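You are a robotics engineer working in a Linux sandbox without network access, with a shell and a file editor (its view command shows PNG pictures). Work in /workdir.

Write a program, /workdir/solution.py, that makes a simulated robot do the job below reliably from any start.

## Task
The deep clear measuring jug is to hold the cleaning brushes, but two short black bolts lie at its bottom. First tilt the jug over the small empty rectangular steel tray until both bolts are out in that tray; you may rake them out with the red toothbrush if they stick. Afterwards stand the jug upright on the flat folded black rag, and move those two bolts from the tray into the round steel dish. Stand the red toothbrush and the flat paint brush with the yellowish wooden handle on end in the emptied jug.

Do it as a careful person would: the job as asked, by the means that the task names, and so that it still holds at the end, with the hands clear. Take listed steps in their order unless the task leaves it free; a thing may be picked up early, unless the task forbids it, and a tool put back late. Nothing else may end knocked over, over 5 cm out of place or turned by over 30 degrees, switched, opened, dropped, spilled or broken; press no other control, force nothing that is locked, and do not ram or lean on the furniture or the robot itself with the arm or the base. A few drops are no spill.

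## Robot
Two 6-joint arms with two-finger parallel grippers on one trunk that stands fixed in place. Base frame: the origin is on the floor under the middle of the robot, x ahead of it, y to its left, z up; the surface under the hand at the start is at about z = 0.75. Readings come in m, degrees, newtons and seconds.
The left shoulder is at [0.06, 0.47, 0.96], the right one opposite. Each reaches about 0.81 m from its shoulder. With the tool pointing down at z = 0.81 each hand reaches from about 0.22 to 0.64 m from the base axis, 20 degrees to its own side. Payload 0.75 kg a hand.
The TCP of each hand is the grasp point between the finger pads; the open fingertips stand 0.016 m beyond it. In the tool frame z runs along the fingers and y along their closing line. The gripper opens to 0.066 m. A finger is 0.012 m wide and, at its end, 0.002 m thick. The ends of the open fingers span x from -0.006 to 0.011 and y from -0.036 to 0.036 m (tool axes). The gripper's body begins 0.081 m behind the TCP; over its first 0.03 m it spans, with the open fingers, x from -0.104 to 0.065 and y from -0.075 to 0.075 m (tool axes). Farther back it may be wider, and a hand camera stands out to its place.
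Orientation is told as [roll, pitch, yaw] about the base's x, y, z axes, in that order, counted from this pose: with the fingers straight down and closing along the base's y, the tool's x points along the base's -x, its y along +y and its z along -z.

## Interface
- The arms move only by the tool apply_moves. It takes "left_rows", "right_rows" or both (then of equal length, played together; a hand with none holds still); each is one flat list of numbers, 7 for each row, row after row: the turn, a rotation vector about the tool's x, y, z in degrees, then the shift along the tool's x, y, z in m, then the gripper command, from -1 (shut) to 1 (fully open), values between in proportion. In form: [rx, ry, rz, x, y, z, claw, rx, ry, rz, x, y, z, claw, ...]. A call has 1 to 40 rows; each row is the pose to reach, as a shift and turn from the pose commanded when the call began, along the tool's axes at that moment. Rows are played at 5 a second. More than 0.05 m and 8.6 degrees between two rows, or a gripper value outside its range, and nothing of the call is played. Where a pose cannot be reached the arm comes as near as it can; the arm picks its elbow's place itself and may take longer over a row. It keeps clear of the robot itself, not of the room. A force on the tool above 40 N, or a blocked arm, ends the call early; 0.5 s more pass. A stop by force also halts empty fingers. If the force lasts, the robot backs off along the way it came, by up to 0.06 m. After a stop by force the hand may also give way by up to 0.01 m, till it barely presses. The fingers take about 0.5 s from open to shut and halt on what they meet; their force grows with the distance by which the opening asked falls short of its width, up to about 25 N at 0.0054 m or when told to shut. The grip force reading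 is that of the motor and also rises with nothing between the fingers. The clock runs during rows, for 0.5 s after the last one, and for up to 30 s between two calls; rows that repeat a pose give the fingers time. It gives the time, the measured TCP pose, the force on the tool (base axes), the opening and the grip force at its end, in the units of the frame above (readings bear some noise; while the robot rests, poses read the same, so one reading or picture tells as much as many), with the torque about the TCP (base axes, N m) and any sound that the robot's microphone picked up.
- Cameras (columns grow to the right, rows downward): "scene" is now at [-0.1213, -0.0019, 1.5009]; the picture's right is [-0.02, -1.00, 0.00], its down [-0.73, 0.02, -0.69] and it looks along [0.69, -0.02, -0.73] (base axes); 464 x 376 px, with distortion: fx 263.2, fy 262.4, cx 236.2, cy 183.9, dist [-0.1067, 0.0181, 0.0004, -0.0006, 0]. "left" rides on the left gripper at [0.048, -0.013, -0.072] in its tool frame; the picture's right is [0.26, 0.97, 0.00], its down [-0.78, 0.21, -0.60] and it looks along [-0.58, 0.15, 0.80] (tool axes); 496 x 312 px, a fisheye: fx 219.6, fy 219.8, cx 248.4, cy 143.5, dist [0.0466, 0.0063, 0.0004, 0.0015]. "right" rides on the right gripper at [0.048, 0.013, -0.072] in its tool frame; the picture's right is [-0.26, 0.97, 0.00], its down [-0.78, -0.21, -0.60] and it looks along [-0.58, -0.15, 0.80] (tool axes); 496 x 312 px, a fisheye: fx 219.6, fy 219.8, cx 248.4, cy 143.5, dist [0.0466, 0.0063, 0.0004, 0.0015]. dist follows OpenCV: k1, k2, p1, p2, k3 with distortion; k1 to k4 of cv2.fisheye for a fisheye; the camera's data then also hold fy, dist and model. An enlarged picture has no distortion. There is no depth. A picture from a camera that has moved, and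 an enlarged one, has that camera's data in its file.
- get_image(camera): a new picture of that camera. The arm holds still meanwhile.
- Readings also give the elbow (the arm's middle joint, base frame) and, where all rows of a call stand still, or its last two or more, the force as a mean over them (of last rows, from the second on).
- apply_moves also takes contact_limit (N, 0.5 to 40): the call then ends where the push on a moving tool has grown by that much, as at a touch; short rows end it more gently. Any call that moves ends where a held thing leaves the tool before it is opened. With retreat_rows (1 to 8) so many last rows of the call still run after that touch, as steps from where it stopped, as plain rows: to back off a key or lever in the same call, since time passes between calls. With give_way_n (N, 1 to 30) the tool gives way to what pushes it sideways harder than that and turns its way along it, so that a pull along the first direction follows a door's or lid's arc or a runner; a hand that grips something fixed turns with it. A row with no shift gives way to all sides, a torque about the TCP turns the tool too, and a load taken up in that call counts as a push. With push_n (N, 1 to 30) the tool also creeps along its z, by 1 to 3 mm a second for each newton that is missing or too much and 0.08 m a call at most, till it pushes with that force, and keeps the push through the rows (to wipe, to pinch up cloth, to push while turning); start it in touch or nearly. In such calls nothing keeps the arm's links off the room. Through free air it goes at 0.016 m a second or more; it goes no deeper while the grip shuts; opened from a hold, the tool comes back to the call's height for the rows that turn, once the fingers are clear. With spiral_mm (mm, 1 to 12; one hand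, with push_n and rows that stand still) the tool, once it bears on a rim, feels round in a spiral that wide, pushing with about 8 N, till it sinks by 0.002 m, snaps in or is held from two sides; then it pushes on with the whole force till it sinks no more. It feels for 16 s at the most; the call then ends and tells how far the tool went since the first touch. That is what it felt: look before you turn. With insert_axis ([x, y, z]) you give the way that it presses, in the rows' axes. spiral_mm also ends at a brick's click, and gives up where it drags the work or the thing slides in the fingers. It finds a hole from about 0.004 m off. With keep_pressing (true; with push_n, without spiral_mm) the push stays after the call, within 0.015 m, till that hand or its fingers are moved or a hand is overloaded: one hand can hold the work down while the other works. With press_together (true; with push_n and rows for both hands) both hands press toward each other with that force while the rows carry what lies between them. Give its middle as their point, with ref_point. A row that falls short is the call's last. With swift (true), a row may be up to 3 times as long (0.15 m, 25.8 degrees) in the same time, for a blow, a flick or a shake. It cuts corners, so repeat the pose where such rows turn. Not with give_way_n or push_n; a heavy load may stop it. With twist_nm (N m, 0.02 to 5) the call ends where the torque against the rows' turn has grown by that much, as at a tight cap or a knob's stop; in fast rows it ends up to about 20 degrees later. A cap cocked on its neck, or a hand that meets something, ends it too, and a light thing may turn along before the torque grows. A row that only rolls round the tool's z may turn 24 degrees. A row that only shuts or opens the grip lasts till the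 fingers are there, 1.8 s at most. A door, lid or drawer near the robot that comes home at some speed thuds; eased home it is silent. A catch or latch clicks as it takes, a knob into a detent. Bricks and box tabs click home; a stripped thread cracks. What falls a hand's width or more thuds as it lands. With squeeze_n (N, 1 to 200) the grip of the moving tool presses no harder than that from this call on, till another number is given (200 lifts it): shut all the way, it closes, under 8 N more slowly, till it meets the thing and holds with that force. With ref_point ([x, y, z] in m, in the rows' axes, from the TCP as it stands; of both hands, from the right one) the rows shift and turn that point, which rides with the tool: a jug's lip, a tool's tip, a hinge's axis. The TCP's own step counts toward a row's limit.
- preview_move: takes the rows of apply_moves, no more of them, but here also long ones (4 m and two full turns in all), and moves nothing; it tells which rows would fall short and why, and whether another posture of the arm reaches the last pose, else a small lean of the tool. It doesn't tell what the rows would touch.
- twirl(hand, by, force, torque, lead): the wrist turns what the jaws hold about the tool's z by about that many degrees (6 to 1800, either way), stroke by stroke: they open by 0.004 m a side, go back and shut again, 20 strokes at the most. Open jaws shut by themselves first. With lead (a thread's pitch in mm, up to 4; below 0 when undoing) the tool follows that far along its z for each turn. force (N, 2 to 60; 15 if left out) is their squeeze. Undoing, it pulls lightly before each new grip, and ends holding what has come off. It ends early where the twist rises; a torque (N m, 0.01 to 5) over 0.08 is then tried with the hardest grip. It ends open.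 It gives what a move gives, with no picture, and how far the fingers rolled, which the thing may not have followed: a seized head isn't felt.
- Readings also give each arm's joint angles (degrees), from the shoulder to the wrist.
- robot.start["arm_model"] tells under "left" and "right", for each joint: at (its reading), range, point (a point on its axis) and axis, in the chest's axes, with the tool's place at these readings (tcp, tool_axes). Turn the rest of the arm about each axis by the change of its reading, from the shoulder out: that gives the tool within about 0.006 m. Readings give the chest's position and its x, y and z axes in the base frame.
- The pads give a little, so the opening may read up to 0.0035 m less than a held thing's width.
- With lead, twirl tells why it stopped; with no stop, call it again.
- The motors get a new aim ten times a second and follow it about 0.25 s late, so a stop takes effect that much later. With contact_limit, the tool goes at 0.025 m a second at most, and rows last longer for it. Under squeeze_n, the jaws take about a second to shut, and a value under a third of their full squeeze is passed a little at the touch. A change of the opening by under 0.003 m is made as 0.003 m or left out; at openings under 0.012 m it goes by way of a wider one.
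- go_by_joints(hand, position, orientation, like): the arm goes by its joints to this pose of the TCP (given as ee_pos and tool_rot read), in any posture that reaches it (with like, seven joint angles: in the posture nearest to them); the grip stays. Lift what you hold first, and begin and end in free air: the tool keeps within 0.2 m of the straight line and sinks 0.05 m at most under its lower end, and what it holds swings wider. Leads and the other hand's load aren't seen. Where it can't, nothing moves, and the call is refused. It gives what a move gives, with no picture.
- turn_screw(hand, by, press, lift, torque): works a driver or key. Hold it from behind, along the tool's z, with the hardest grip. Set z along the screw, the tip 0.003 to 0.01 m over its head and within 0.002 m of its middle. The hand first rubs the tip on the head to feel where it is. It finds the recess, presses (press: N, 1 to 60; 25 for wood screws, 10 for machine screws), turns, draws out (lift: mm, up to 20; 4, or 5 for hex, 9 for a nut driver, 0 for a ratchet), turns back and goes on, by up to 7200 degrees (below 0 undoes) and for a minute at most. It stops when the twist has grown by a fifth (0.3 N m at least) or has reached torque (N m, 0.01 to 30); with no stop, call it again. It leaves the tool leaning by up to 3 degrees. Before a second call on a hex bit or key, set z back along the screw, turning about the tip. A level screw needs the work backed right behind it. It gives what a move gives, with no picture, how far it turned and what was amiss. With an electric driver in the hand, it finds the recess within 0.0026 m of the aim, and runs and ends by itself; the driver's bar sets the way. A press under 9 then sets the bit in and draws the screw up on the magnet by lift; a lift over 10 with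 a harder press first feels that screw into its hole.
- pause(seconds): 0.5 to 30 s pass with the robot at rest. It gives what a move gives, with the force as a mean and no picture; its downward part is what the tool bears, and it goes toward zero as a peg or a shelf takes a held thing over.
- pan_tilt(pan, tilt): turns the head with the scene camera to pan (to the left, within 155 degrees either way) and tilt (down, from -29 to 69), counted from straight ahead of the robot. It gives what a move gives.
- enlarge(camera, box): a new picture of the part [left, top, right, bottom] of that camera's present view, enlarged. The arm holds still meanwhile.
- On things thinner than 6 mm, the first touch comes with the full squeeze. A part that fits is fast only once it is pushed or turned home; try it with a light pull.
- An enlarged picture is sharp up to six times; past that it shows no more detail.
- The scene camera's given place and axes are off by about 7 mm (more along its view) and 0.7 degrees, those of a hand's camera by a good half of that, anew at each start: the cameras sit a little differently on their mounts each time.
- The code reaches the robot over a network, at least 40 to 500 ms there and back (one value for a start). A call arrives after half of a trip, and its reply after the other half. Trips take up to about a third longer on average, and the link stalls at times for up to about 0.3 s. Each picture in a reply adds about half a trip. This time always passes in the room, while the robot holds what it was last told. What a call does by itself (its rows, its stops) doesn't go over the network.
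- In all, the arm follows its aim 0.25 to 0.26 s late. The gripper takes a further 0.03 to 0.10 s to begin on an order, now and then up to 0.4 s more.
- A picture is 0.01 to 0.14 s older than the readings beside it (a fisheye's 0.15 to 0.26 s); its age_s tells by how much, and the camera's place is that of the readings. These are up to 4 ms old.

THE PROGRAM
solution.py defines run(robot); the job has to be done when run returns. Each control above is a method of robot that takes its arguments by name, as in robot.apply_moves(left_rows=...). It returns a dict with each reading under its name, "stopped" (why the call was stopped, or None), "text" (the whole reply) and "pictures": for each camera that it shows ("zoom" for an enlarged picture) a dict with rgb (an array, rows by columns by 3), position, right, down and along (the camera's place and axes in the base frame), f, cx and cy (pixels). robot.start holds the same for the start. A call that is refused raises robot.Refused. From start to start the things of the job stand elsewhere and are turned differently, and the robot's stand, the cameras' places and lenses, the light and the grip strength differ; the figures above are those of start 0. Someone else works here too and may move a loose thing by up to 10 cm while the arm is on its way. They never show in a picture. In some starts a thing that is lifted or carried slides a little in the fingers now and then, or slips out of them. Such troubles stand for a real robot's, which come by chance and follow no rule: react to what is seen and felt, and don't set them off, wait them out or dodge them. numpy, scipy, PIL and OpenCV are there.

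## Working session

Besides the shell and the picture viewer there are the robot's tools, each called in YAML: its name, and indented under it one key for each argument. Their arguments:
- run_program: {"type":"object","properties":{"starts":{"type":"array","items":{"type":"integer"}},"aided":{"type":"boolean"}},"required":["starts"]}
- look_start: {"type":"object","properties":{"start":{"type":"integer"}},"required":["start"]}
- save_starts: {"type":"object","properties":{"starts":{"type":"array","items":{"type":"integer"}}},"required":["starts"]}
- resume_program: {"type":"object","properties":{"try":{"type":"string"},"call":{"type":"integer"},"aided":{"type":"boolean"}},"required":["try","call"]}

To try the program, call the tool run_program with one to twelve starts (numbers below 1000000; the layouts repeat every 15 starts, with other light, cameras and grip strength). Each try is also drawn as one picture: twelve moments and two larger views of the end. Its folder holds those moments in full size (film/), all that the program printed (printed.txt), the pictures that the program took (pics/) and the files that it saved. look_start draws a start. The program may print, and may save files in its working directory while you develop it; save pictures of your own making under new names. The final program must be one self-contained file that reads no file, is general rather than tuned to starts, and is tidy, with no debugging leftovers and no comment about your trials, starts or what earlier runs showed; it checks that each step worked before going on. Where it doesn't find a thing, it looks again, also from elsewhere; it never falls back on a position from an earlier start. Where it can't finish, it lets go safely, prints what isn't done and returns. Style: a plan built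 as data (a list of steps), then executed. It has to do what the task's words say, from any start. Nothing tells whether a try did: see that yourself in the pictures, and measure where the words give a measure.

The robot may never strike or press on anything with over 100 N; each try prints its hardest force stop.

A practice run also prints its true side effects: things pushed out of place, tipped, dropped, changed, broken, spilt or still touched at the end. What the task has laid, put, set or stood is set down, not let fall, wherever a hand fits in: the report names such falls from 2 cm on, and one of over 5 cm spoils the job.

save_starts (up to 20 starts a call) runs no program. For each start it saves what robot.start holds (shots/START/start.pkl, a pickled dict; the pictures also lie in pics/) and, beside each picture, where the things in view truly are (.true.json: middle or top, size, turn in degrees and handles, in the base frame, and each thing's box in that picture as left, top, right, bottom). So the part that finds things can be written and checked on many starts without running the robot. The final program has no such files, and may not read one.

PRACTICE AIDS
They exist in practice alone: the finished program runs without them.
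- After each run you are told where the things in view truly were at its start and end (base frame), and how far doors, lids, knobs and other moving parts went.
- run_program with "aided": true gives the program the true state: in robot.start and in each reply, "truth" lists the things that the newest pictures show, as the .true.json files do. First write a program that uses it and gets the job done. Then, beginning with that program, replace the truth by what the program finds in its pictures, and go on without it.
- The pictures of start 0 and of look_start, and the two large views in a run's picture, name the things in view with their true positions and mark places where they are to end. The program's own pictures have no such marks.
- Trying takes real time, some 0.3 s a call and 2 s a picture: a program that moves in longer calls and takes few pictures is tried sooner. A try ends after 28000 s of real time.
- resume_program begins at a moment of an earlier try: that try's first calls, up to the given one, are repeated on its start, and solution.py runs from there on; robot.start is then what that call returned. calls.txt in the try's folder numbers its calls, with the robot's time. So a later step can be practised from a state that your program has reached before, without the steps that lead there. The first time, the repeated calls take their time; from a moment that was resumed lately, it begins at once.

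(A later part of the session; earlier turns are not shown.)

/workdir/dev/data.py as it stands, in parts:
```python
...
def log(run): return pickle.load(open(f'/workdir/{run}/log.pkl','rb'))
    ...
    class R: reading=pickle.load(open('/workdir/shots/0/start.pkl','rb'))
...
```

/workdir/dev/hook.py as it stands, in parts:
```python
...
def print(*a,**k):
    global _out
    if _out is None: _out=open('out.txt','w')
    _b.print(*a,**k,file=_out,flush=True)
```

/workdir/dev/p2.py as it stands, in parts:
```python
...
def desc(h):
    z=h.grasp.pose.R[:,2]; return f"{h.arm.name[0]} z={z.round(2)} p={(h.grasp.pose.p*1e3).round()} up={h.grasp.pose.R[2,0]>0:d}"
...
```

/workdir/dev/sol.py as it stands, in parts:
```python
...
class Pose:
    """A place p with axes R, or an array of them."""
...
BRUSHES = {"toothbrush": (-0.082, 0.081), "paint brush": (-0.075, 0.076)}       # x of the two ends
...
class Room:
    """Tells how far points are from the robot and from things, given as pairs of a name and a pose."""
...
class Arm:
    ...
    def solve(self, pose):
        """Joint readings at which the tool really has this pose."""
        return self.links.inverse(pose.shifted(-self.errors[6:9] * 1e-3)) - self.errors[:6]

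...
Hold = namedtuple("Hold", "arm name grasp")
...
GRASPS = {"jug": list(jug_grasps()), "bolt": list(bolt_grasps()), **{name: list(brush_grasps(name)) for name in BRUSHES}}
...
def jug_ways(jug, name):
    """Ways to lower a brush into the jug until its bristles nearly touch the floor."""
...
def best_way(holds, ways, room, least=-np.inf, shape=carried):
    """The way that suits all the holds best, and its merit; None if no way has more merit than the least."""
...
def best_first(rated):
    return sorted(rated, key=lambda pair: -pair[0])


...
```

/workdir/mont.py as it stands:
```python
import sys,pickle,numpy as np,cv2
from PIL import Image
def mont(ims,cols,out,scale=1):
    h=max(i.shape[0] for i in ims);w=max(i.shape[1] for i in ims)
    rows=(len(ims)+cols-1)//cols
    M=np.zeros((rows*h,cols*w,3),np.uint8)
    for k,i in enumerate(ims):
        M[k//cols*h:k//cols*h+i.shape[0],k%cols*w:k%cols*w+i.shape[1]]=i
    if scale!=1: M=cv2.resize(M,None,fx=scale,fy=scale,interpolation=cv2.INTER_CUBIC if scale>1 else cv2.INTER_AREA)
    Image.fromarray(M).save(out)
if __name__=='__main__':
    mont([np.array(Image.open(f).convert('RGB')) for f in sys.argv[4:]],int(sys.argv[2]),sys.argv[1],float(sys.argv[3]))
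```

run_program:
  starts: [46,48,49,50,51,52,53,54,55,56,59,60]
  aided: true

```text
start 46: the program ran to its end; ended at 822 s after 339 calls; force stops 0; side effects: none; picture: runs/025_start46/film.png
truly, at the start (base frame, m): measuring jug middle [0.45, -0.015, 0.822], turned -90.0 degrees; small steel tray middle [0.43, -0.28, 0.766], turned -90.0 degrees; folded dark rag middle [0.349, 0.315, 0.757], turned -55.0 degrees; steel parts dish middle [0.631, -0.041, 0.771], turned 134.0 degrees; old toothbrush middle [0.283, 0.012, 0.757], turned 150.0 degrees; parts brush middle [0.256, -0.165, 0.754], turned -112.0 degrees
truly, at the end (base frame, m): measuring jug middle [0.388, 0.27, 0.827], turned 1.0 degrees; small steel tray middle [0.43, -0.28, 0.766], turned -90.0 degrees; folded dark rag middle [0.35, 0.315, 0.757], turned -55.0 degrees; short bolt middle [0.618, -0.049, 0.769], turned 50.0 degrees; steel parts dish middle [0.631, -0.041, 0.771], turned 134.0 degrees; short bolt middle [0.631, -0.054, 0.769], turned -135.0 degrees; old toothbrush middle [0.37, 0.238, 0.836], turned 51.0 degrees; parts brush middle [0.379, 0.285, 0.834], turned 161.0 degrees; unwashed fork leg middle [0.283, -0.838, 0.772], turned -90.0 degrees; green cloth middle [0.437, -0.505, 0.762], its own corners [[0.346, -0.53, 0.751], [0.424, -0.582, 0.751], [0.491, -0.472, 0.751], [0.333, -0.475, 0.751]], 46% lying open; red screwdriver middle [0.527, 0.73, 0.77], turned -32.0 degrees; fork inner tube middle [0.373, -0.89, 0.762], turned 0.0 degrees
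truly, parts that move: blow gun trigger turns from 0 (shut) to 20 (open) degrees: -0 at the start, -0 to -0 on the way, -0 at the end
While trying to stand the paint brush in the jug: the hand finds no way with the paint brush.
The job is done.
END clock 821.8 calls 339 pictures 155 cpu 283

start 48: the program ran to its end; ended at 750 s after 334 calls; force stops 0; side effects: none; picture: runs/025_start48/film.png
truly, at the start (base frame, m): measuring jug middle [0.45, -0.015, 0.822], turned -90.0 degrees; small steel tray middle [0.43, -0.28, 0.766], turned -90.0 degrees; folded dark rag middle [0.349, 0.338, 0.757], turned -61.0 degrees; short bolt middle [0.45, 0.008, 0.759], turned -90.0 degrees; steel parts dish middle [0.711, -0.215, 0.771], turned -90.0 degrees; short bolt middle [0.45, -0.032, 0.759], turned -90.0 degrees; old toothbrush middle [0.281, -0.036, 0.757], turned -125.0 degrees; parts brush middle [0.239, -0.225, 0.754], turned -89.0 degrees; green cloth middle [0.437, -0.505, 0.762], its own corners [[0.346, -0.53, 0.751], [0.424, -0.582, 0.751], [0.491, -0.472, 0.751], [0.333, -0.475, 0.751]], 46% lying open
truly, at the end (base frame, m): measuring jug middle [0.379, 0.276, 0.827], turned -79.0 degrees; small steel tray middle [0.43, -0.28, 0.766], turned -90.0 degrees; folded dark rag middle [0.349, 0.339, 0.757], turned -61.0 degrees; short bolt middle [0.709, -0.228, 0.769], turned -164.0 degrees; steel parts dish middle [0.711, -0.215, 0.771], turned -90.0 degrees; short bolt middle [0.693, -0.214, 0.769], turned 15.0 degrees; old toothbrush middle [0.36, 0.276, 0.834], turned 11.0 degrees; parts brush middle [0.387, 0.304, 0.834], turned 104.0 degrees; unwashed fork leg middle [0.283, -0.838, 0.772], turned -90.0 degrees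; green cloth middle [0.437, -0.505, 0.762], its own corners [[0.346, -0.53, 0.751], [0.424, -0.582, 0.751], [0.491, -0.472, 0.751], [0.333, -0.475, 0.751]], 46% lying open; red screwdriver middle [0.527, 0.73, 0.77], turned -32.0 degrees; fork inner tube middle [0.373, -0.89, 0.762], turned 0.0 degrees
truly, parts that move: blow gun trigger turns from 0 (shut) to 20 (open) degrees: -0 at the start, -0 to -0 on the way, -0 at the end
While trying to stand the toothbrush in the jug: the left arm was stopped: stopped in row 9 (left hand): the held thing left the tool; the commanded pose is now the measured one.
The job is done.
END clock 749.8 calls 334 pictures 145 cpu 225

start 49: the program ran to its end; ended at 1007 s after 324 calls; force stops 0; side effects: none; picture: runs/025_start49/film.png
truly, at the start (base frame, m): measuring jug middle [0.45, -0.015, 0.822], turned -90.0 degrees; small steel tray middle [0.43, -0.28, 0.766], turned -90.0 degrees; folded dark rag middle [0.36, 0.291, 0.757], turned -129.0 degrees; steel parts dish middle [0.631, -0.071, 0.771], turned 11.0 degrees; old toothbrush middle [0.291, 0.008, 0.757], turned 141.0 degrees; parts brush middle [0.279, -0.106, 0.754], turned -155.0 degrees
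truly, at the end (base frame, m): measuring jug middle [0.327, 0.235, 0.827], turned -51.0 degrees; small steel tray middle [0.43, -0.28, 0.766], turned -90.0 degrees; folded dark rag middle [0.36, 0.292, 0.757], turned -129.0 degrees; short bolt middle [0.623, -0.089, 0.769], turned -149.0 degrees; steel parts dish middle [0.631, -0.071, 0.771], turned 11.0 degrees; short bolt middle [0.646, -0.055, 0.769], turned -145.0 degrees; old toothbrush middle [0.312, 0.206, 0.838], turned 100.0 degrees; parts brush middle [0.279, -0.106, 0.754], turned -155.0 degrees; unwashed fork leg middle [0.283, -0.838, 0.772], turned -90.0 degrees; green cloth middle [0.437, -0.506, 0.762], its own corners [[0.346, -0.53, 0.751], [0.424, -0.582, 0.751], [0.491, -0.472, 0.751], [0.333, -0.475, 0.751]], 46% lying open; red screwdriver middle [0.527, 0.73, 0.77], turned -32.0 degrees; fork inner tube middle [0.372, -0.89, 0.762], turned 0.0 degrees
truly, parts that move: blow gun trigger turns from 0 (shut) to 20 (open) degrees: -0 at the start, -0 to -0 on the way, -0 at the end
While trying to stand the paint brush in the jug: no hand can take the paint brush where it has to go.
While trying to stand the paint brush in the jug: no hand can take the paint brush where it has to go.
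While trying to stand the paint brush in the jug: no hand can take the paint brush where it has to go.
While trying to stand the paint brush in the jug: no hand can take the paint brush where it has to go.
While trying to stand the paint brush in the jug: no hand can take the paint brush where it has to go.
While trying to stand the paint brush in the jug: no hand can take the paint brush where it has to go.
While trying to stand the paint brush in the jug: no hand can take the paint brush where it has to go.
While trying to stand the paint brush in the jug: no hand can take the paint brush where it has to go.
While trying to stand the paint brush in the jug: no hand can take the paint brush where it has to go.
While trying to stand the paint brush in the jug: no hand can take the paint brush where it has to go.
Not done: stand the paint brush in the jug.
END clock 809.8 calls 324 pictures 187 cpu 504

start 50: the program ran to its end; ended at 1250 s after 356 calls; force stops 0; side effects: none; picture: runs/025_start50/film.png
truly, at the start (base frame, m): measuring jug middle [0.45, -0.015, 0.822], turned -90.0 degrees; small steel tray middle [0.43, -0.28, 0.766], turned -90.0 degrees; folded dark rag middle [0.343, 0.282, 0.757], turned 167.0 degrees; steel parts dish middle [0.642, -0.065, 0.771], turned -93.0 degrees; old toothbrush middle [0.295, 0.038, 0.757], turned 0.0 degrees; parts brush middle [0.276, -0.117, 0.754], turned 176.0 degrees
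truly, at the end (base frame, m): measuring jug middle [0.304, 0.29, 0.827], turned -11.0 degrees; small steel tray middle [0.431, -0.28, 0.766], turned -90.0 degrees; folded dark rag middle [0.343, 0.282, 0.757], turned 167.0 degrees; short bolt middle [0.659, -0.063, 0.769], turned -164.0 degrees; steel parts dish middle [0.642, -0.065, 0.771], turned -93.0 degrees; short bolt middle [0.623, -0.08, 0.769], turned -141.0 degrees; old toothbrush middle [0.295, 0.038, 0.757], turned 0.0 degrees; parts brush middle [0.276, -0.117, 0.754], turned 176.0 degrees; unwashed fork leg middle [0.283, -0.838, 0.772], turned -90.0 degrees; green cloth middle [0.437, -0.505, 0.762], its own corners [[0.346, -0.53, 0.751], [0.424, -0.582, 0.751], [0.491, -0.472, 0.751], [0.333, -0.475, 0.751]], 46% lying open; red screwdriver middle [0.527, 0.73, 0.77], turned -32.0 degrees; fork inner tube middle [0.373, -0.89, 0.762], turned 0.0 degrees
truly, parts that move: blow gun trigger turns from 0 (shut) to 20 (open) degrees: -0 at the start, -0 to -0 on the way, -0 at the end
While trying to stand the toothbrush in the jug: no hand can take the toothbrush where it has to go.
While trying to stand the toothbrush in the jug: no hand can take the toothbrush where it has to go.
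While trying to stand the toothbrush in the jug: no hand can take the toothbrush where it has to go.
While trying to stand the toothbrush in the jug: no hand can take the toothbrush where it has to go.
While trying to stand the toothbrush in the jug: no hand can take the toothbrush where it has to go.
While trying to stand the paint brush in the jug: no hand can take the paint brush where it has to go.
While trying to stand the paint brush in the jug: no hand can take the paint brush where it has to go.
While trying to stand the paint brush in the jug: no hand can take the paint brush where it has to go.
While trying to stand the paint brush in the jug: no hand can take the paint brush where it has to go.
While trying to stand the paint brush in the jug: no hand can take the paint brush where it has to go.
While trying to stand the toothbrush in the jug: no hand can take the toothbrush where it has to go.
While trying to stand the toothbrush in the jug: no hand can take the toothbrush where it has to go.
While trying to stand the toothbrush in the jug: no hand can take the toothbrush where it has to go.
While trying to stand the toothbrush in the jug: no hand can take the toothbrush where it has to go.
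While trying to stand the toothbrush in the jug: no hand can take the toothbrush where it has to go.
While trying to stand the paint brush in the jug: no hand can take the paint brush where it has to go.
While trying to stand the paint brush in the jug: no hand can take the paint brush where it has to go.
While trying to stand the paint brush in the jug: no hand can take the paint brush where it has to go.
While trying to stand the paint brush in the jug: no hand can take the paint brush where it has to go.
While trying to stand the paint brush in the jug: no hand can take the paint brush where it has to go.
Not done: stand the toothbrush in the jug; stand the paint brush in the jug.
END clock 861.3 calls 356 pictures 249 cpu 1211

start 51: the program ran to its end; ended at 615 s after 305 calls; force stops 0; side effects: none; picture: runs/025_start51/film.png
truly, at the start (base frame, m): measuring jug middle [0.45, -0.015, 0.822], turned -90.0 degrees; small steel tray middle [0.47, -0.266, 0.766], turned 177.0 degrees; folded dark rag middle [0.353, 0.28, 0.757], turned -33.0 degrees; short bolt middle [0.45, 0.007, 0.759], turned -90.0 degrees; steel parts dish middle [0.707, -0.151, 0.771], turned -125.0 degrees; old toothbrush middle [0.34, -0.092, 0.757], turned -90.0 degrees; parts brush middle [0.276, -0.107, 0.754], turned 90.0 degrees
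truly, at the end (base frame, m): measuring jug middle [0.398, 0.233, 0.827], turned -89.0 degrees; small steel tray middle [0.47, -0.266, 0.766], turned 177.0 degrees; folded dark rag middle [0.353, 0.28, 0.757], turned -33.0 degrees; short bolt middle [0.687, -0.146, 0.769], turned -153.0 degrees; steel parts dish middle [0.707, -0.151, 0.771], turned -125.0 degrees; short bolt middle [0.708, -0.166, 0.769], turned 24.0 degrees; old toothbrush middle [0.399, 0.214, 0.837], turned 55.0 degrees; parts brush middle [0.397, 0.288, 0.832], turned -89.0 degrees; unwashed fork leg middle [0.283, -0.838, 0.772], turned -90.0 degrees; green cloth middle [0.437, -0.506, 0.762], its own corners [[0.346, -0.53, 0.751], [0.424, -0.582, 0.751], [0.491, -0.472, 0.751], [0.333, -0.475, 0.751]], 46% lying open; red screwdriver middle [0.527, 0.73, 0.77], turned -32.0 degrees; fork inner tube middle [0.372, -0.89, 0.762], turned 0.0 degrees
truly, parts that move: blow gun trigger turns from 0 (shut) to 20 (open) degrees: -0 at the start, -0 to -0 on the way, -0 at the end
The job is done.
END clock 615.1 calls 305 pictures 135 cpu 178

start 52: the program ran to its end; ended at 674 s after 312 calls; force stops 0; side effects: none; picture: runs/025_start52/film.png
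truly, at the start (base frame, m): measuring jug middle [0.45, -0.015, 0.822], turned -90.0 degrees; small steel tray middle [0.43, -0.28, 0.766], turned -90.0 degrees; folded dark rag middle [0.383, 0.216, 0.757], turned 6.0 degrees; steel parts dish middle [0.702, -0.147, 0.771], turned 81.0 degrees; old toothbrush middle [0.34, -0.078, 0.757], turned -84.0 degrees; parts brush middle [0.275, -0.1, 0.754], turned -140.0 degrees
truly, at the end (base frame, m): measuring jug middle [0.45, 0.225, 0.827], turned -2.0 degrees; small steel tray middle [0.43, -0.28, 0.766], turned -90.0 degrees; folded dark rag middle [0.383, 0.216, 0.757], turned 6.0 degrees; short bolt middle [0.687, -0.17, 0.769], turned -167.0 degrees; steel parts dish middle [0.702, -0.147, 0.771], turned 81.0 degrees; short bolt middle [0.685, -0.136, 0.769], turned -158.0 degrees; old toothbrush middle [0.448, 0.258, 0.84], turned -117.0 degrees; parts brush middle [0.417, 0.201, 0.832], turned 47.0 degrees; unwashed fork leg middle [0.283, -0.838, 0.772], turned -90.0 degrees; green cloth middle [0.437, -0.505, 0.762], its own corners [[0.346, -0.53, 0.751], [0.424, -0.582, 0.751], [0.491, -0.472, 0.751], [0.333, -0.475, 0.751]], 46% lying open; red screwdriver middle [0.527, 0.73, 0.77], turned -32.0 degrees; fork inner tube middle [0.373, -0.89, 0.762], turned 0.0 degrees
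truly, parts that move: blow gun trigger turns from 0 (shut) to 20 (open) degrees: -0 at the start, -0 to -0 on the way, -0 at the end
While trying to stand the toothbrush in the jug: the left arm was stopped: stopped in row 6 (left hand): the held thing left the tool; the commanded pose is now the measured one.
The job is done.
END clock 673.6 calls 312 pictures 139 cpu 161

start 53: the program ran to its end; ended at 721 s after 379 calls; force stops 0; side effects: none; picture: runs/025_start53/film.png
truly, at the start (base frame, m): measuring jug middle [0.45, -0.115, 0.822], turned -90.0 degrees; small steel tray middle [0.43, -0.38, 0.766], turned -90.0 degrees; folded dark rag middle [0.356, 0.153, 0.757], turned 164.0 degrees; short bolt middle [0.45, -0.092, 0.759], turned -90.0 degrees; steel parts dish middle [0.712, -0.185, 0.771], turned 132.0 degrees; short bolt middle [0.45, -0.132, 0.759], turned -90.0 degrees; old toothbrush middle [0.289, -0.1, 0.757], turned 128.0 degrees; parts brush middle [0.248, -0.297, 0.754], turned -89.0 degrees
truly, at the end (base frame, m): measuring jug middle [0.305, 0.16, 0.827], turned -50.0 degrees; small steel tray middle [0.43, -0.38, 0.766], turned -90.0 degrees; folded dark rag middle [0.355, 0.153, 0.757], turned 164.0 degrees; short bolt middle [0.694, -0.195, 0.769], turned -177.0 degrees; steel parts dish middle [0.712, -0.185, 0.771], turned 132.0 degrees; short bolt middle [0.729, -0.168, 0.769], turned -136.0 degrees; old toothbrush middle [0.282, 0.147, 0.835], turned 44.0 degrees; parts brush middle [0.229, -0.303, 0.754], turned -61.0 degrees; green cloth middle [0.437, -0.605, 0.762], its own corners [[0.346, -0.63, 0.751], [0.424, -0.682, 0.751], [0.491, -0.572, 0.751], [0.333, -0.575, 0.751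]], 46% lying open; red screwdriver middle [0.527, 0.63, 0.77], turned -32.0 degrees; unwashed fork leg middle [0.283, -0.938, 0.772], turned -90.0 degrees; ratchet handle middle [0.579, 0.722, 0.804], turned -165.0 degrees; club hammer middle [0.662, 0.707, 0.789], turned -163.0 degrees
truly, parts that move: blow gun trigger turns from 0 (shut) to 20 (open) degrees: -0 at the start, -0 to -0 on the way, -0 at the end
While trying to stand the paint brush in the jug: the fingers missed the paint brush.
While trying to stand the paint brush in the jug: the fingers missed the paint brush.
While trying to stand the paint brush in the jug: the fingers missed the paint brush.
While trying to stand the paint brush in the jug: no hand can take the paint brush where it lies.
While trying to stand the paint brush in the jug: no hand can take the paint brush where it lies.
While trying to stand the paint brush in the jug: no hand can take the paint brush where it lies.
While trying to stand the paint brush in the jug: no hand can take the paint brush where it lies.
While trying to stand the paint brush in the jug: no hand can take the paint brush where it lies.
While trying to stand the paint brush in the jug: no hand can take the paint brush where it lies.
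While trying to stand the paint brush in the jug: no hand can take the paint brush where it lies.
Not done: stand the paint brush in the jug.
END clock 682.3 calls 379 pictures 207 cpu 257

start 54: the program ran to its end; ended at 558 s after 282 calls; force stops 0; side effects: none; picture: runs/025_start54/film.png
truly, at the start (base frame, m): measuring jug middle [0.45, -0.065, 0.822], turned -90.0 degrees; small steel tray middle [0.43, -0.33, 0.766], turned -90.0 degrees; folded dark rag middle [0.352, 0.149, 0.757], turned -24.0 degrees; steel parts dish middle [0.723, -0.218, 0.771], turned 21.0 degrees; old toothbrush middle [0.34, -0.141, 0.757], turned -90.0 degrees; parts brush middle [0.257, -0.156, 0.754], turned -93.0 degrees
truly, at the end (base frame, m): measuring jug middle [0.411, 0.116, 0.827], turned -61.0 degrees; small steel tray middle [0.43, -0.33, 0.766], turned -90.0 degrees; folded dark rag middle [0.352, 0.15, 0.757], turned -24.0 degrees; short bolt middle [0.706, -0.219, 0.769], turned -157.0 degrees; steel parts dish middle [0.723, -0.218, 0.771], turned 21.0 degrees; short bolt middle [0.744, -0.229, 0.769], turned -175.0 degrees; old toothbrush middle [0.426, 0.156, 0.84], turned -134.0 degrees; parts brush middle [0.376, 0.105, 0.833], turned 42.0 degrees; green cloth middle [0.437, -0.555, 0.762], its own corners [[0.346, -0.58, 0.751], [0.424, -0.632, 0.751], [0.491, -0.522, 0.751], [0.333, -0.525, 0.751]], 46% lying open; unwashed fork leg middle [0.283, -0.888, 0.772], turned -90.0 degrees; red screwdriver middle [0.527, 0.68, 0.77], turned -32.0 degrees
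truly, parts that move: blow gun trigger turns from 0 (shut) to 20 (open) degrees: -0 at the start, -0 to -0 on the way, -0 at the end
The job is done.
END clock 558.2 calls 282 pictures 125 cpu 148

start 55: the program ran to its end; ended at 768 s after 321 calls; force stops 0; side effects: none; picture: runs/025_start55/film.png
truly, at the start (base frame, m): measuring jug middle [0.45, -0.115, 0.822], turned -90.0 degrees; small steel tray middle [0.43, -0.38, 0.766], turned -90.0 degrees; folded dark rag middle [0.336, 0.141, 0.757], turned -75.0 degrees; short bolt middle [0.45, -0.093, 0.759], turned -90.0 degrees; steel parts dish middle [0.744, -0.264, 0.771], turned -90.0 degrees; short bolt middle [0.45, -0.133, 0.759], turned -90.0 degrees; old toothbrush middle [0.292, -0.106, 0.757], turned -146.0 degrees; parts brush middle [0.28, -0.257, 0.754], turned -90.0 degrees; green cloth middle [0.437, -0.606, 0.762], its own corners [[0.346, -0.63, 0.751], [0.424, -0.682, 0.751], [0.491, -0.572, 0.751], [0.333, -0.575, 0.751]], 46% lying open
truly, at the end (base frame, m): measuring jug middle [0.335, 0.082, 0.827], turned -139.0 degrees; small steel tray middle [0.432, -0.376, 0.766], turned -90.0 degrees; folded dark rag middle [0.336, 0.141, 0.757], turned -75.0 degrees; short bolt middle [0.752, -0.286, 0.769], turned 164.0 degrees; steel parts dish middle [0.744, -0.264, 0.771], turned -90.0 degrees; short bolt middle [0.721, -0.269, 0.769], turned -166.0 degrees; old toothbrush middle [0.359, 0.08, 0.831], turned 96.0 degrees; parts brush middle [0.33, 0.102, 0.834], turned 40.0 degrees; green cloth middle [0.437, -0.606, 0.762], its own corners [[0.346, -0.63, 0.751], [0.424, -0.682, 0.751], [0.491, -0.572, 0.751], [0.333, -0.575, 0.751]],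 46% lying open; red screwdriver middle [0.527, 0.63, 0.77], turned -32.0 degrees; unwashed fork leg middle [0.283, -0.938, 0.772], turned -90.0 degrees; ratchet handle middle [0.579, 0.722, 0.804], turned -165.0 degrees
truly, parts that move: blow gun trigger turns from 0 (shut) to 20 (open) degrees: -0 at the start, -0 to -0 on the way, -0 at the end
The job is done.
END clock 767.8 calls 321 pictures 141 cpu 183

start 56: the program ran to its end; ended at 1396 s after 403 calls; force stops 0; side effects: none; picture: runs/025_start56/film.png
truly, at the start (base frame, m): measuring jug middle [0.45, 0.085, 0.822], turned -90.0 degrees; small steel tray middle [0.43, -0.18, 0.766], turned -90.0 degrees; folded dark rag middle [0.33, 0.436, 0.757], turned -80.0 degrees; steel parts dish middle [0.61, 0.06, 0.771], turned -92.0 degrees; old toothbrush middle [0.34, 0.008, 0.757], turned -90.0 degrees; parts brush middle [0.268, 0.023, 0.754], turned 130.0 degrees
truly, at the end (base frame, m): measuring jug middle [0.346, 0.37, 0.827], turned -48.0 degrees; small steel tray middle [0.43, -0.18, 0.766], turned -90.0 degrees; folded dark rag middle [0.331, 0.436, 0.757], turned -80.0 degrees; short bolt middle [0.598, 0.074, 0.769], turned -32.0 degrees; steel parts dish middle [0.61, 0.06, 0.771], turned -92.0 degrees; short bolt middle [0.609, 0.032, 0.769], turned 95.0 degrees; old toothbrush middle [0.34, 0.008, 0.757], turned -90.0 degrees; parts brush middle [0.268, 0.023, 0.754], turned 130.0 degrees; unwashed fork leg middle [0.283, -0.738, 0.772], turned -90.0 degrees; fork inner tube middle [0.372, -0.79, 0.762], turned 0.0 degrees; fork inner tube middle [0.412, -0.79, 0.762], turned 0.0 degrees; fork spring middle [0.457, -0.8, 0.758], turned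 0.0 degrees; green cloth middle [0.437, -0.406, 0.762], its own corners [[0.346, -0.43, 0.751], [0.424, -0.482, 0.751], [0.491, -0.372, 0.751], [0.333, -0.375, 0.751]], 46% lying open; fork spring middle [0.485, -0.8, 0.758], turned 0.0 degrees
While trying to stand the toothbrush in the jug: no hand can take the toothbrush where it has to go.
While trying to stand the toothbrush in the jug: no hand can take the toothbrush where it has to go.
While trying to stand the toothbrush in the jug: no hand can take the toothbrush where it has to go.
While trying to stand the toothbrush in the jug: no hand can take the toothbrush where it has to go.
While trying to stand the toothbrush in the jug: no hand can take the toothbrush where it has to go.
While trying to stand the paint brush in the jug: no hand can take the paint brush where it has to go.
While trying to stand the paint brush in the jug: no hand can take the paint brush where it has to go.
While trying to stand the paint brush in the jug: no hand can take the paint brush where it has to go.
While trying to stand the paint brush in the jug: no hand can take the paint brush where it has to go.
While trying to stand the paint brush in the jug: no hand can take the paint brush where it has to go.
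While trying to stand the toothbrush in the jug: no hand can take the toothbrush where it has to go.
While trying to stand the toothbrush in the jug: no hand can take the toothbrush where it has to go.
While trying to stand the toothbrush in the jug: no hand can take the toothbrush where it has to go.
While trying to stand the toothbrush in the jug: no hand can take the toothbrush where it has to go.
While trying to stand the toothbrush in the jug: no hand can take the toothbrush where it has to go.
While trying to stand the paint brush in the jug: no hand can take the paint brush where it has to go.
While trying to stand the paint brush in the jug: no hand can take the paint brush where it has to go.
While trying to stand the paint brush in the jug: no hand can take the paint brush where it has to go.
While trying to stand the paint brush in the jug: no hand can take the paint brush where it has to go.
While trying to stand the paint brush in the jug: no hand can take the paint brush where it has to go.
Not done: stand the toothbrush in the jug; stand the paint brush in the jug.
END clock 1003.4 calls 403 pictures 253 cpu 2226

start 59: the program ran to its end; ended at 628 s after 281 calls; force stops 0; side effects: none; picture: runs/025_start59/film.png
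truly, at the start (base frame, m): measuring jug middle [0.45, -0.015, 0.822], turned -90.0 degrees; small steel tray middle [0.43, -0.28, 0.766], turned -90.0 degrees; folded dark rag middle [0.445, 0.23, 0.757], turned -87.0 degrees; steel parts dish middle [0.629, -0.037, 0.771], turned 3.0 degrees; old toothbrush middle [0.34, -0.091, 0.757], turned -90.0 degrees; parts brush middle [0.287, -0.087, 0.754], turned -83.0 degrees
truly, at the end (base frame, m): measuring jug middle [0.45, 0.164, 0.827], turned -60.0 degrees; small steel tray middle [0.43, -0.28, 0.766], turned -90.0 degrees; folded dark rag middle [0.445, 0.23, 0.757], turned -87.0 degrees; short bolt middle [0.62, -0.048, 0.769], turned 23.0 degrees; steel parts dish middle [0.629, -0.037, 0.771], turned 3.0 degrees; short bolt middle [0.642, -0.049, 0.769], turned -140.0 degrees; old toothbrush middle [0.466, 0.202, 0.84], turned -136.0 degrees; parts brush middle [0.417, 0.153, 0.833], turned 46.0 degrees; unwashed fork leg middle [0.283, -0.838, 0.772], turned -90.0 degrees; green cloth middle [0.437, -0.505, 0.762], its own corners [[0.346, -0.53, 0.751], [0.424, -0.582, 0.751], [0.491, -0.472, 0.751], [0.333, -0.475, 0.751]], 46% lying open; red screwdriver middle [0.527, 0.73, 0.77], turned -32.0 degrees; fork inner tube middle [0.373, -0.89, 0.762], turned 0.0 degrees
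truly, parts that move: blow gun trigger turns from 0 (shut) to 20 (open) degrees: -0 at the start, -0 to -0 on the way, -0 at the end
The job is done.
END clock 628.2 calls 281 pictures 125 cpu 163

start 60: the program ran to its end; ended at 617 s after 317 calls; force stops 0; side effects: none; picture: runs/025_start60/film.png
truly, at the start (base frame, m): measuring jug middle [0.45, -0.115, 0.822], turned -90.0 degrees; small steel tray middle [0.43, -0.38, 0.766], turned -90.0 degrees; folded dark rag middle [0.397, 0.259, 0.757], turned -101.0 degrees; steel parts dish middle [0.725, -0.239, 0.771], turned -97.0 degrees; old toothbrush middle [0.34, -0.191, 0.757], turned -90.0 degrees; parts brush middle [0.27, -0.205, 0.754], turned -125.0 degrees
truly, at the end (base frame, m): measuring jug middle [0.39, 0.194, 0.827], turned -60.0 degrees; small steel tray middle [0.43, -0.38, 0.766], turned -90.0 degrees; folded dark rag middle [0.397, 0.26, 0.757], turned -101.0 degrees; short bolt middle [0.724, -0.25, 0.769], turned 36.0 degrees; steel parts dish middle [0.725, -0.239, 0.771], turned -97.0 degrees; short bolt middle [0.708, -0.239, 0.769], turned 3.0 degrees; old toothbrush middle [0.392, 0.244, 0.84], turned -105.0 degrees; parts brush middle [0.356, 0.181, 0.833], turned 38.0 degrees; green cloth middle [0.437, -0.605, 0.762], its own corners [[0.346, -0.63, 0.751], [0.424, -0.682, 0.751], [0.491, -0.572, 0.751], [0.333, -0.575, 0.751]], 46% lying open; red screwdriver middle [0.527, 0.63, 0.77], turned -32.0 degrees; unwashed fork leg middle [0.283, -0.938, 0.772], turned -90.0 degrees; ratchet handle middle [0.579, 0.722, 0.804], turned -165.0 degrees; club hammer middle [0.662, 0.707, 0.789], turned -163.0 degrees
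truly, parts that move: blow gun trigger turns from 0 (shut) to 20 (open) degrees: -0 at the start, -0 to -0 on the way, -0 at the end
The job is done.
END clock 616.6 calls 317 pictures 141 cpu 177
```

```bash
cd /workdir/dev && cat p2.py data.py; grep -n -A70 "> stand_brush" ../runs/025_start53/out.txt | awk '/stand_brush/{c++} c>=2' | cut -c1-200 | head -90
```

```text
from data import *
import time,json
arms=list(fake_arms().values())
NAMES={'jug':'measuring jug','tray':'small steel tray','dish':'steel parts dish','rag':'folded dark rag','toothbrush':'old toothbrush','paint brush':'parts brush'}
def layout(s):
    T=json.load(open(glob.glob(f'/workdir/shots/{s}/**/*scene*.true.json',recursive=True)[0]))
    if isinstance(T,dict): T=T.get('things',T)
    th={}
    for n in NAMES:
        t=true(T,NAMES[n])[0]; c=np.array(t['centre']); y=t['yaw']
        if n=='jug': c=c-0.015*heading(y); y+=180
        if n=='tray': y+=90
        th[n]=lying(c[0],c[1],y)
    return th
def desc(h):
    z=h.grasp.pose.R[:,2]; return f"{h.arm.name[0]} z={z.round(2)} p={(h.grasp.pose.p*1e3).round()} up={h.grasp.pose.R[2,0]>0:d}"
def plan(th,name,ways,home):
    t0=time.time(); room=Room([(n,p) for n,p in th.items() if n!=name]); out=''
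    for _ in range(2):
        starts=rated_holds(arms,name,from_above([(th[name],0)]),room,shape=bare); h,m=best_hold(starts,ways,room)
        if m>2.3 or _: break
        d=best_detour(starts,rated_holds(arms,name,ways,room,m-1.0),spare_ways(name,home,room),room)
        if not d: break
        th[name]=d[1][-1]; out+=f'DETOUR {desc(d[0])} -> {th[name].p[:2]} {th[name].yaw:.0f} | '
    if not h: print(f'   {name[:5]} NONE {out} {time.time()-t0:.0f}s',[(round(m,1),desc(h)) for m,h in starts[:1]]); return None
    w,f=best_way([h],ways,room); m=[m for m,x in starts if x is h][0]; T=w@h.grasp.pose
    print(f"   {name[:5]} {out}{desc(h)} pick {m:.1f} fin {f:.1f} free {freedom(h.arm,T,carried(h),room,0):.1f} toolz {T[-1].R[:,2].round(1)} z {w[-1].p[2]:.3f} {time.time()-t0:.0f}s")
    return w[-1]
if __name__=='__main__':
  for s in map(int,sys.argv[1:]):
    th=layout(s); print(s); home=th['jug'].p
    plan(th,'jug',pouring_ways(th['tray'],125),home)
    th['jug']=plan(th,'jug',rag_ways(th['rag']),home)
    th['bolt']=th['tray']@lying(0.03,0.02,40*s,0.002); th['bolt']=plan(th,'bolt',basin_ways('dish',th['dish']),home) or th['bolt']
    for b in BRUSHES: th[b]=plan(th,b,jug_ways(th['jug'],b),home) or th[b]
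import sys,pickle,glob; sys.path.insert(0,'/workdir'); sys.path.insert(0,'/workdir/dev')
from sol import *
from mont import mont
np.set_printoptions(suppress=True,linewidth=200,precision=3)
SURV=['runs/007_start0']+[f'runs/008_start{s}' for s in (2,3,5,6,7,8,10,11,13)]
def log(run): return pickle.load(open(f'/workdir/{run}/log.pkl','rb'))
def survey(run):
    L=log(run); given=View(L[0]['pic']).pose
    head=next((e['head'] for e in L if np.any(e['head'])),np.zeros(6))
    eye=adjusted(given,head)
    return [View(e['pic'],eye) for e in L[1:7]], L[0]['truth']
def view_of(e): return View(e['pic'],Pose(*e['eye']))
def up(im): return np.ascontiguousarray(im[::-1,::-1])
def rect(view,pose,ra,rb,res,grid=0.01,gain=1,A=(1,0,0),B=(0,1,0),lab=2):
    a=np.arange(ra[0],ra[1],res); b=np.arange(rb[1],rb[0],-res)
    P=pose(a[None,:,None]*np.array(A)+b[:,None,None]*np.array(B))
    im=pick_pixels(view.rgb,view.project(P),cv2.INTER_CUBIC)
    if gain!=1:
        m=np.median(im[im.sum(2)>0]); im=np.clip((im.astype(float)-m)*gain+128,0,255).astype(np.uint8)
    im=np.ascontiguousarray(im)
    if grid:
        for x in np.arange(np.ceil(ra[0]/grid),ra[1]/grid):
            px=int(round((x*grid-ra[0])/res))
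            if x%lab==0: cv2.putText(im,str(int(round(x*grid*1000))),(px-8,10),0,0.35,(255,255,0))
            for y in np.arange(np.ceil(rb[0]/grid),rb[1]/grid):
                py=int(round((rb[1]-y*grid)/res)); cv2.circle(im,(px,py),1,(0,255,0) if x and y else (255,0,0),-1)
                if y%lab==0: cv2.putText(im,str(int(round(y*grid*1000))),(0,py+4),0,0.35,(255,255,0))
    return im
def true(T,name):
    return [t for t in T if t['name']==name]
def draw(v,pts,scale=2,c=(255,0,0),im=None,r=1):
    if im is None: im=cv2.resize(v.rgb,None,fx=scale,fy=scale,interpolation=cv2.INTER_CUBIC)
    for u in v.project(pts):
        if np.abs(u).max()<5000: cv2.circle(im,tuple(np.round((u+0.5)*scale-0.5).astype(int)),r,c,-1)
    return im
def boost(v,g=2.5):
    v2=View(dict(v.picture),v.pose); m=np.median(v.rgb); v2.rgb=np.clip((v.rgb.astype(float)-m)*g+128,0,255).astype(np.uint8); return v2
def fake_arms():
    class R: reading=pickle.load(open('/workdir/shots/0/start.pkl','rb'))
    return {h:Arm(R,h) for h in HANDS}
def view_of(e):
    v=View(e['pic'],Pose(*e['eye']))
    if 'free' in e: v.free=np.unpackbits(e['free'])[:v.free.size].reshape(v.free.shape).copy()
    return v
def find_run(p): return sorted(glob.glob(f'/workdir/runs/{p}*'),key=len)[0][9:]
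NAMES={'jug':'measuring jug','tray':'small steel tray','dish':'steel parts dish','rag':'folded dark rag','toothbrush':'old toothbrush','paint brush':'parts brush','bolt':'short bolt'}
def true_pose(t,n):
    c=np.array(t['centre']); y=t['yaw']
    if n=='jug': c=c-0.015*heading(y); y+=180
    if n=='tray': y+=90
    return lying(c[0],c[1],y)
import os
def offset(run):
    """calibrated minus true, as a function of place"""
    f=f'/workdir/{run}/off.pkl'
    if not os.path.exists(f):
        v,T=survey(run); m=mosaic(v); A=[];B=[]
        for n in('tray','dish','rag'):
            t=true_pose(true(T,NAMES[n])[0],n); p=search([m],n,Grid.around(t.p,0.025,KINDS[n].step),count=1); A.append(t.p[:2]); B.append(p.p[:2])
        pickle.dump((np.array(A),np.array(B)),open(f,'wb'))
    A,B=pickle.load(open(f,'rb')); return np.r_[(B-A).mean(0),0]
_S=pickle.load(open('/workdir/shots/0/start.pkl','rb'))
def add_free(e):
    if 'free' in e: return
    class F(Rig):
        def __init__(s):
            s.reading=dict(_S); s.reading.update(e['read']); s.arms={h:Arm(s,h) for h in HANDS}
            for h in HANDS: s.arms[h].errors=e['errors'][h]
        def picture(s,*a): return e['pic']
        def eye(s,*a): return Pose(*e['eye'])
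    e['free']=np.packbits(F().look(e['cam']).free)
```

```bash
cd /workdir/dev && export OMP_NUM_THREADS=1 OPENBLAS_NUM_THREADS=1; cat > q1.py <<'EOF'
from p2 import *
import sol
def state(run,tag=None):
    L=log(run); e=[e for e in L if 'things' in e and (tag is None or tag in e['tag'])][-1]
    for a in arms: a.errors=e['errors'][a.name]
    return {n:Pose(*p) for n,p in e['things'].items()}
if __name__=='__main__':
  for s in (49,50,56,46):
    th=state(f'runs/025_start{s}')
    print(s,{n:(p.p[:2].round(3),round(p.yaw)) for n,p in th.items()})
    for radius in (0.115,0.0):
        sol.POST_RADIUS=radius
        for b in BRUSHES:
            room=Room([(n,p) for n,p in th.items() if n!=b])
            holds=[Hold(a,b,g) for a in arms for g in GRASPS[b][:9]]
            r=best_first((best_way([h],jug_ways(th['jug'],b),room)[1]-h.grasp.cost,h) for h in holds)
            m,h=r[0]
            if m>-9:
                w,_=best_way([h],jug_ways(th['jug'],b),room); T=w@h.grasp.pose
                print('  R',radius,b,round(m,2),desc(h),'toolz',T[-1].R[:,2].round(2),'p',T[-1].p,'q',h.arm.solve(T[-1]).round())
            else: print('  R',radius,b,'none')
EOF
python3 q1.py; grep -n "" ../runs/025_start53/out.txt | awk '/stand_brush/{c++} c>=2' | cut -c1-220 | head -60
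```

```text
49 {'tray': (array([ 0.431, -0.276]), -179), 'dish': (array([ 0.633, -0.066]), 0), 'rag': (array([0.359, 0.295]), -130), 'paint brush': (array([ 0.28 , -0.103]), -154), 'jug': (array([0.32 , 0.248]), 129)}
  R 0.115 toothbrush 0.8 r z=[ 0.64  0.   -0.77] p=[-68.   0.  15.] up=0 toolz [ 0.    0.86 -0.52] p [0.32  0.195 0.916] q [ 63.  50.  57.  54.  30. 112.]
  R 0.115 paint brush none
  R 0.0 toothbrush 1.81 l z=[ 0.64  0.   -0.77] p=[-68.   0.  15.] up=0 toolz [-0.46 -0.46 -0.75] p [0.297 0.225 0.911] q [ 25.  12. 114.  40.  76.  51.]
  R 0.0 paint brush 1.75 l z=[ 0.64  0.   -0.77] p=[-61.   0.  15.] up=0 toolz [ 0.33  0.57 -0.75] p [0.335 0.274 0.899] q [ 56.  15. 112. -37.  78. -47.]
50 {'tray': (array([ 0.434, -0.274]), -179), 'dish': (array([ 0.645, -0.055]), 0), 'rag': (array([0.349, 0.285]), 169), 'toothbrush': (array([0.297, 0.042]), 0), 'paint brush': (array([ 0.278, -0.112]), 178), 'jug': (array([0.288, 0.296]), 171)}
  R 0.115 toothbrush -0.3 r z=[ 0.5   0.   -0.87] p=[-65.   0.  15.] up=0 toolz [ 0.    0.95 -0.31] p [0.288 0.247 0.912] q [67. 59. 49. 84. 25. 88.]
  R 0.115 paint brush none
  R 0.0 toothbrush 1.56 l z=[ 0.64  0.   -0.77] p=[-68.   0.  15.] up=0 toolz [ 0.38  0.66 -0.64] p [0.302 0.292 0.911] q [ 61.  13. 118. -37.  83. -42.]
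  R 0.0 paint brush 1.4 l z=[ 0.64  0.   -0.77] p=[-61.   0.  15.] up=0 toolz [ 0.    0.66 -0.75] p [0.288 0.326 0.899] q [ 49.  13. 116. -21.  86. -32.]
56 {'tray': (array([ 0.426, -0.182]), -180), 'dish': (array([0.609, 0.057]), 0), 'rag': (array([0.332, 0.435]), -80), 'toothbrush': (array([0.341, 0.009]), -89), 'paint brush': (array([0.266, 0.023]), 128), 'jug': (array([0.338, 0.377]), 131)}
  R 0.115 toothbrush none
  R 0.115 paint brush none
  R 0.0 toothbrush 1.56 l z=[ 0.64  0.   -0.77] p=[-68.   0.  15.] up=0 toolz [-0.46 -0.46 -0.75] p [0.315 0.354 0.911] q [  3.  10. 117.  31.  84.  40.]
  R 0.0 paint brush 1.61 l z=[ 0.5   0.   -0.87] p=[-58.   0.  15.] up=0 toolz [-0.39 -0.67 -0.63] p [0.323 0.351 0.896] q [ -4.  14. 121.  43.  82.  40.]
46 {'tray': (array([ 0.427, -0.279]), -180), 'dish': (array([ 0.63, -0.04]), 0), 'rag': (array([0.342, 0.315]), -55), 'jug': (array([0.371, 0.269]), 180)}
  R 0.115 toothbrush 1.02 l z=[ 0.64  0.   -0.77] p=[-68.   0.  15.] up=0 toolz [ 0.2   0.74 -0.64] p [0.387 0.253 0.911] q [ 51.  30.  89. -36.  94. -39.]
  R 0.115 paint brush 0.55 l z=[ 0.64  0.   -0.77] p=[-61.   0.  15.] up=0 toolz [-0.66 -0.38 -0.64] p [0.375 0.254 0.908] q [16. 31. 88. 37. 98. 45.]
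  R 0.0 toothbrush 1.82 l z=[ 0.64  0.   -0.77] p=[-68.   0.  15.] up=0 toolz [-0.46 -0.46 -0.75] p [0.348 0.246 0.911] q [ 18.  18. 105.  39.  80.  55.]
  R 0.0 paint brush 1.77 l z=[ 0.64  0.   -0.77] p=[-61.   0.  15.] up=0 toolz [-0.33 -0.57 -0.75] p [0.356 0.242 0.899] q [ 17.  16. 111.  45.  70.  61.]
```

```bash
cd /workdir/dev && awk '/locate jug paint brush/{c++} c>=1' ../runs/025_start53/out.txt | cut -c1-190 | head -75
```

```text
> locate jug paint brush
  #244 t=491.9 l n=17 p=[0.26  0.631 1.099] z=[ 0.01 -0.   -1.  ] q=[-39. -19. 102.   0.  96.  -7.] w=0.0659 gf=0.1 F=[-6.1, -6.6, -9.5]
> finds_again jug
   spot jug 1 (0.291,0.172,0.756 yaw 129 tilt 0) 0.72
> finds_again paint brush
   spot paint brush 1 (0.245,-0.297,0.750 yaw -88 tilt 0) 0.83
> fetch paint brush
> take paint brush
  #247 t=511.1 r n=3 p=[ 0.261 -0.631  1.101] z=[ 0.01  0.   -1.  ] q=[-39. -19. 102.   1.  96.  -4.] w=0.0317 gf=0.0 F=[-1.7, 1.0, -0.6]
  #248 t=515.2 r n=17 p=[ 0.269 -0.238  0.811] z=[-0.36 -0.35 -0.86] q=[ 47.  29. 106.   2.  75. 129.] w=0.0317 gf=0.1 F=[3.9, 5.0, 4.7]
> finds_again paint brush
   spot paint brush 2 (0.246,-0.297,0.750 yaw -89 tilt 0) 0.77
  #251 t=518.5 r n=4 p=[ 0.267 -0.243  0.801] z=[-0.38 -0.34 -0.86] q=[ 46.  30. 107.   2.  73. 130.] w=0.0317 gf=0.0 F=[3.3, 3.1, 5.3]
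> finds_again paint brush
   spot paint brush 2 (0.245,-0.297,0.750 yaw -89 tilt 0) 0.82
  #254 t=521.8 r n=4 p=[ 0.257 -0.25   0.783] z=[-0.38 -0.35 -0.86] q=[ 46.  31. 110.   2.  70. 130.] w=0.0317 gf=0.1 F=[4.3, 3.9, 5.0]
  #255 t=523.3 r n=4 p=[ 0.254 -0.254  0.775] z=[-0.37 -0.35 -0.86] q=[ 46.  32. 111.   2.  67. 130.] w=0.031 gf=0.1 F=[10.8, 11.4, 16.6]
  #256 t=525.2 r n=4 p=[ 0.249 -0.257  0.775] z=[-0.37 -0.36 -0.86] q=[ 47.  31. 112.   2.  67. 130.] w=0.0288 gf=0.0 F=[10.2, 9.5, -7.6]
  #257 t=526.6 r n=3 p=[ 0.249 -0.258  0.775] z=[-0.37 -0.36 -0.86] q=[ 47.  31. 112.   2.  67. 130.] w=0.0 gf=25.7 F=[3.8, 4.1, -5.6]
While trying to stand the paint brush in the jug: the fingers missed the paint brush.
> recover
> let_go
  #258 t=528.9 r n=3 p=[ 0.249 -0.257  0.775] z=[-0.37 -0.36 -0.86] q=[ 47.  31. 112.   2.  67. 130.] w=0.0299 gf=0.0 F=[-1.3, -2.6, 0.7]
  #259 t=531.0 r n=7 p=[ 0.263 -0.243  0.813] z=[-0.38 -0.36 -0.85] q=[ 47.  28. 107.   2.  76. 130.] w=0.0299 gf=0.0 F=[-4.5, -2.3, -8.4]
  #260 t=535.1 r n=17 p=[ 0.258 -0.63   1.098] z=[ 0. -0. -1.] q=[-40. -19. 103.   0.  96.  -4.] w=0.0299 gf=0.1 F=[-7.2, 7.7, -7.9]
> take_stock
   spot tray 1 (0.426,-0.376,0.750 yaw -0 tilt 0) 0.93
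   spot dish 1 (0.709,-0.181,0.750 yaw 0 tilt 0) 0.92
   spot rag 1 (0.351,0.157,0.750 yaw 165 tilt 0) 0.77
   spot jug 1 (0.291,0.172,0.756 yaw 130 tilt 0) 0.66
   spot paint brush 1 (0.238,-0.299,0.750 yaw -80 tilt 0) 0.7
> locate jug paint brush
> finds_again jug
   spot jug 1 (0.291,0.172,0.756 yaw 129 tilt 0) 0.73
> finds_again paint brush
   spot paint brush 1 (0.238,-0.299,0.750 yaw -80 tilt 0) 0.78
> fetch paint brush
> take paint brush
  #269 t=561.3 r n=24 p=[ 0.251 -0.229  0.809] z=[-0.31 -0.4  -0.86] q=[ 51.  28. 107.   0.  74. -53.] w=0.0299 gf=0.1 F=[2.4, 2.2, 5.3]
> finds_again paint brush
   spot paint brush 2 (0.237,-0.300,0.750 yaw -81 tilt 0) 0.84
  #272 t=564.8 r n=4 p=[ 0.247 -0.236  0.801] z=[-0.33 -0.39 -0.86] q=[ 51.  29. 109.   1.  72. -52.] w=0.0299 gf=0.1 F=[3.0, 3.9, 4.6]
> finds_again paint brush
   spot paint brush 2 (0.237,-0.300,0.750 yaw -81 tilt 0) 0.84
  #275 t=567.8 r n=4 p=[ 0.241 -0.243  0.783] z=[-0.32 -0.4  -0.86] q=[ 51.  31. 111.   0.  69. -52.] w=0.0299 gf=0.1 F=[4.1, 4.2, 5.0]
  #276 t=569.2 r n=4 p=[ 0.236 -0.248  0.772] z=[-0.32 -0.4  -0.86] q=[ 51.  31. 113.   0.  66. -52.] w=0.0292 gf=0.1 F=[6.8, 8.7, 15.8]
  #277 t=570.6 r n=4 p=[ 0.235 -0.249  0.773] z=[-0.32 -0.4  -0.86] q=[ 51.  31. 113.   0.  66. -52.] w=0.0299 gf=0.4 F=[9.5, 13.0, -5.4]
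  #278 t=572.1 r n=3 p=[ 0.235 -0.25   0.773] z=[-0.32 -0.4  -0.86] q=[ 51.  31. 113.   0.  66. -53.] w=0.0 gf=26.0 F=[6.0, 8.3, -7.0]
While trying to stand the paint brush in the jug: the fingers missed the paint brush.
> recover
> let_go
  #279 t=574.8 r n=3 p=[ 0.235 -0.249  0.773] z=[-0.32 -0.4  -0.86] q=[ 51.  31. 113.   0.  66. -53.] w=0.0299 gf=0.1 F=[-2.4, -2.7, 1.3]
  #280 t=576.8 r n=7 p=[ 0.247 -0.234  0.81 ] z=[-0.33 -0.41 -0.85] q=[ 51.  28. 108.   0.  75. -53.] w=0.0299 gf=0.2 F=[-3.9, -3.4, -9.0]
  #281 t=582.3 r n=24 p=[ 0.259 -0.629  1.099] z=[ 0. -0. -1.] q=[-39. -19. 103.   0.  96.  -4.] w=0.0299 gf=0.1 F=[-8.7, 8.1, -8.5]
> take_stock
   spot tray 1 (0.426,-0.376,0.750 yaw 180 tilt 0) 0.93
   spot dish 1 (0.709,-0.181,0.750 yaw 0 tilt 0) 0.92
   spot rag 1 (0.351,0.158,0.750 yaw 165 tilt 0) 0.77
   spot jug 1 (0.292,0.172,0.756 yaw 130 tilt 0) 0.66
   spot paint brush 1 (0.235,-0.300,0.750 yaw -72 tilt 0) 0.67
> locate jug paint brush
> finds_again jug
   spot jug 1 (0.291,0.172,0.756 yaw 130 tilt 0) 0.72
> finds_again paint brush
   spot paint brush 1 (0.234,-0.300,0.750 yaw -73 tilt 0) 0.75
> fetch paint brush
> take paint brush
  #290 t=608.1 r n=16 p=[ 0.249 -0.258  0.811] z=[-0.26 -0.44 -0.86] q=[ 51.  25. 113.  -4.  71. 122.] w=0.0299 gf=0.0 F=[3.7, 4.0, 5.2]
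> finds_again paint brush
   spot paint brush 2 (0.235,-0.300,0.750 yaw -74 tilt 0) 0.77
  #293 t=610.8 r n=4 p=[ 0.246 -0.268  0.8  ] z=[-0.27 -0.44 -0.86] q=[ 50.  26. 115.  -4.  69. 122.] w=0.0299 gf=0.1 F=[3.5, 4.1, 5.4]
> finds_again paint brush
   spot paint brush 2 (0.234,-0.300,0.750 yaw -75 tilt 0) 0.76
  #296 t=613.7 r n=4 p=[ 0.241 -0.276  0.784] z=[-0.28 -0.43 -0.86] q=[ 49.  27. 117.  -4.  65. 122.] w=0.0299 gf=0.0 F=[4.1, 4.9, 5.3]
  #297 t=615.1 r n=4 p=[ 0.238 -0.281  0.774] z=[-0.28 -0.42 -0.86] q=[ 49.  28. 119.  -4.  63. 123.] w=0.0292 gf=0.0 F=[9.3, 12.3, 18.8]
```

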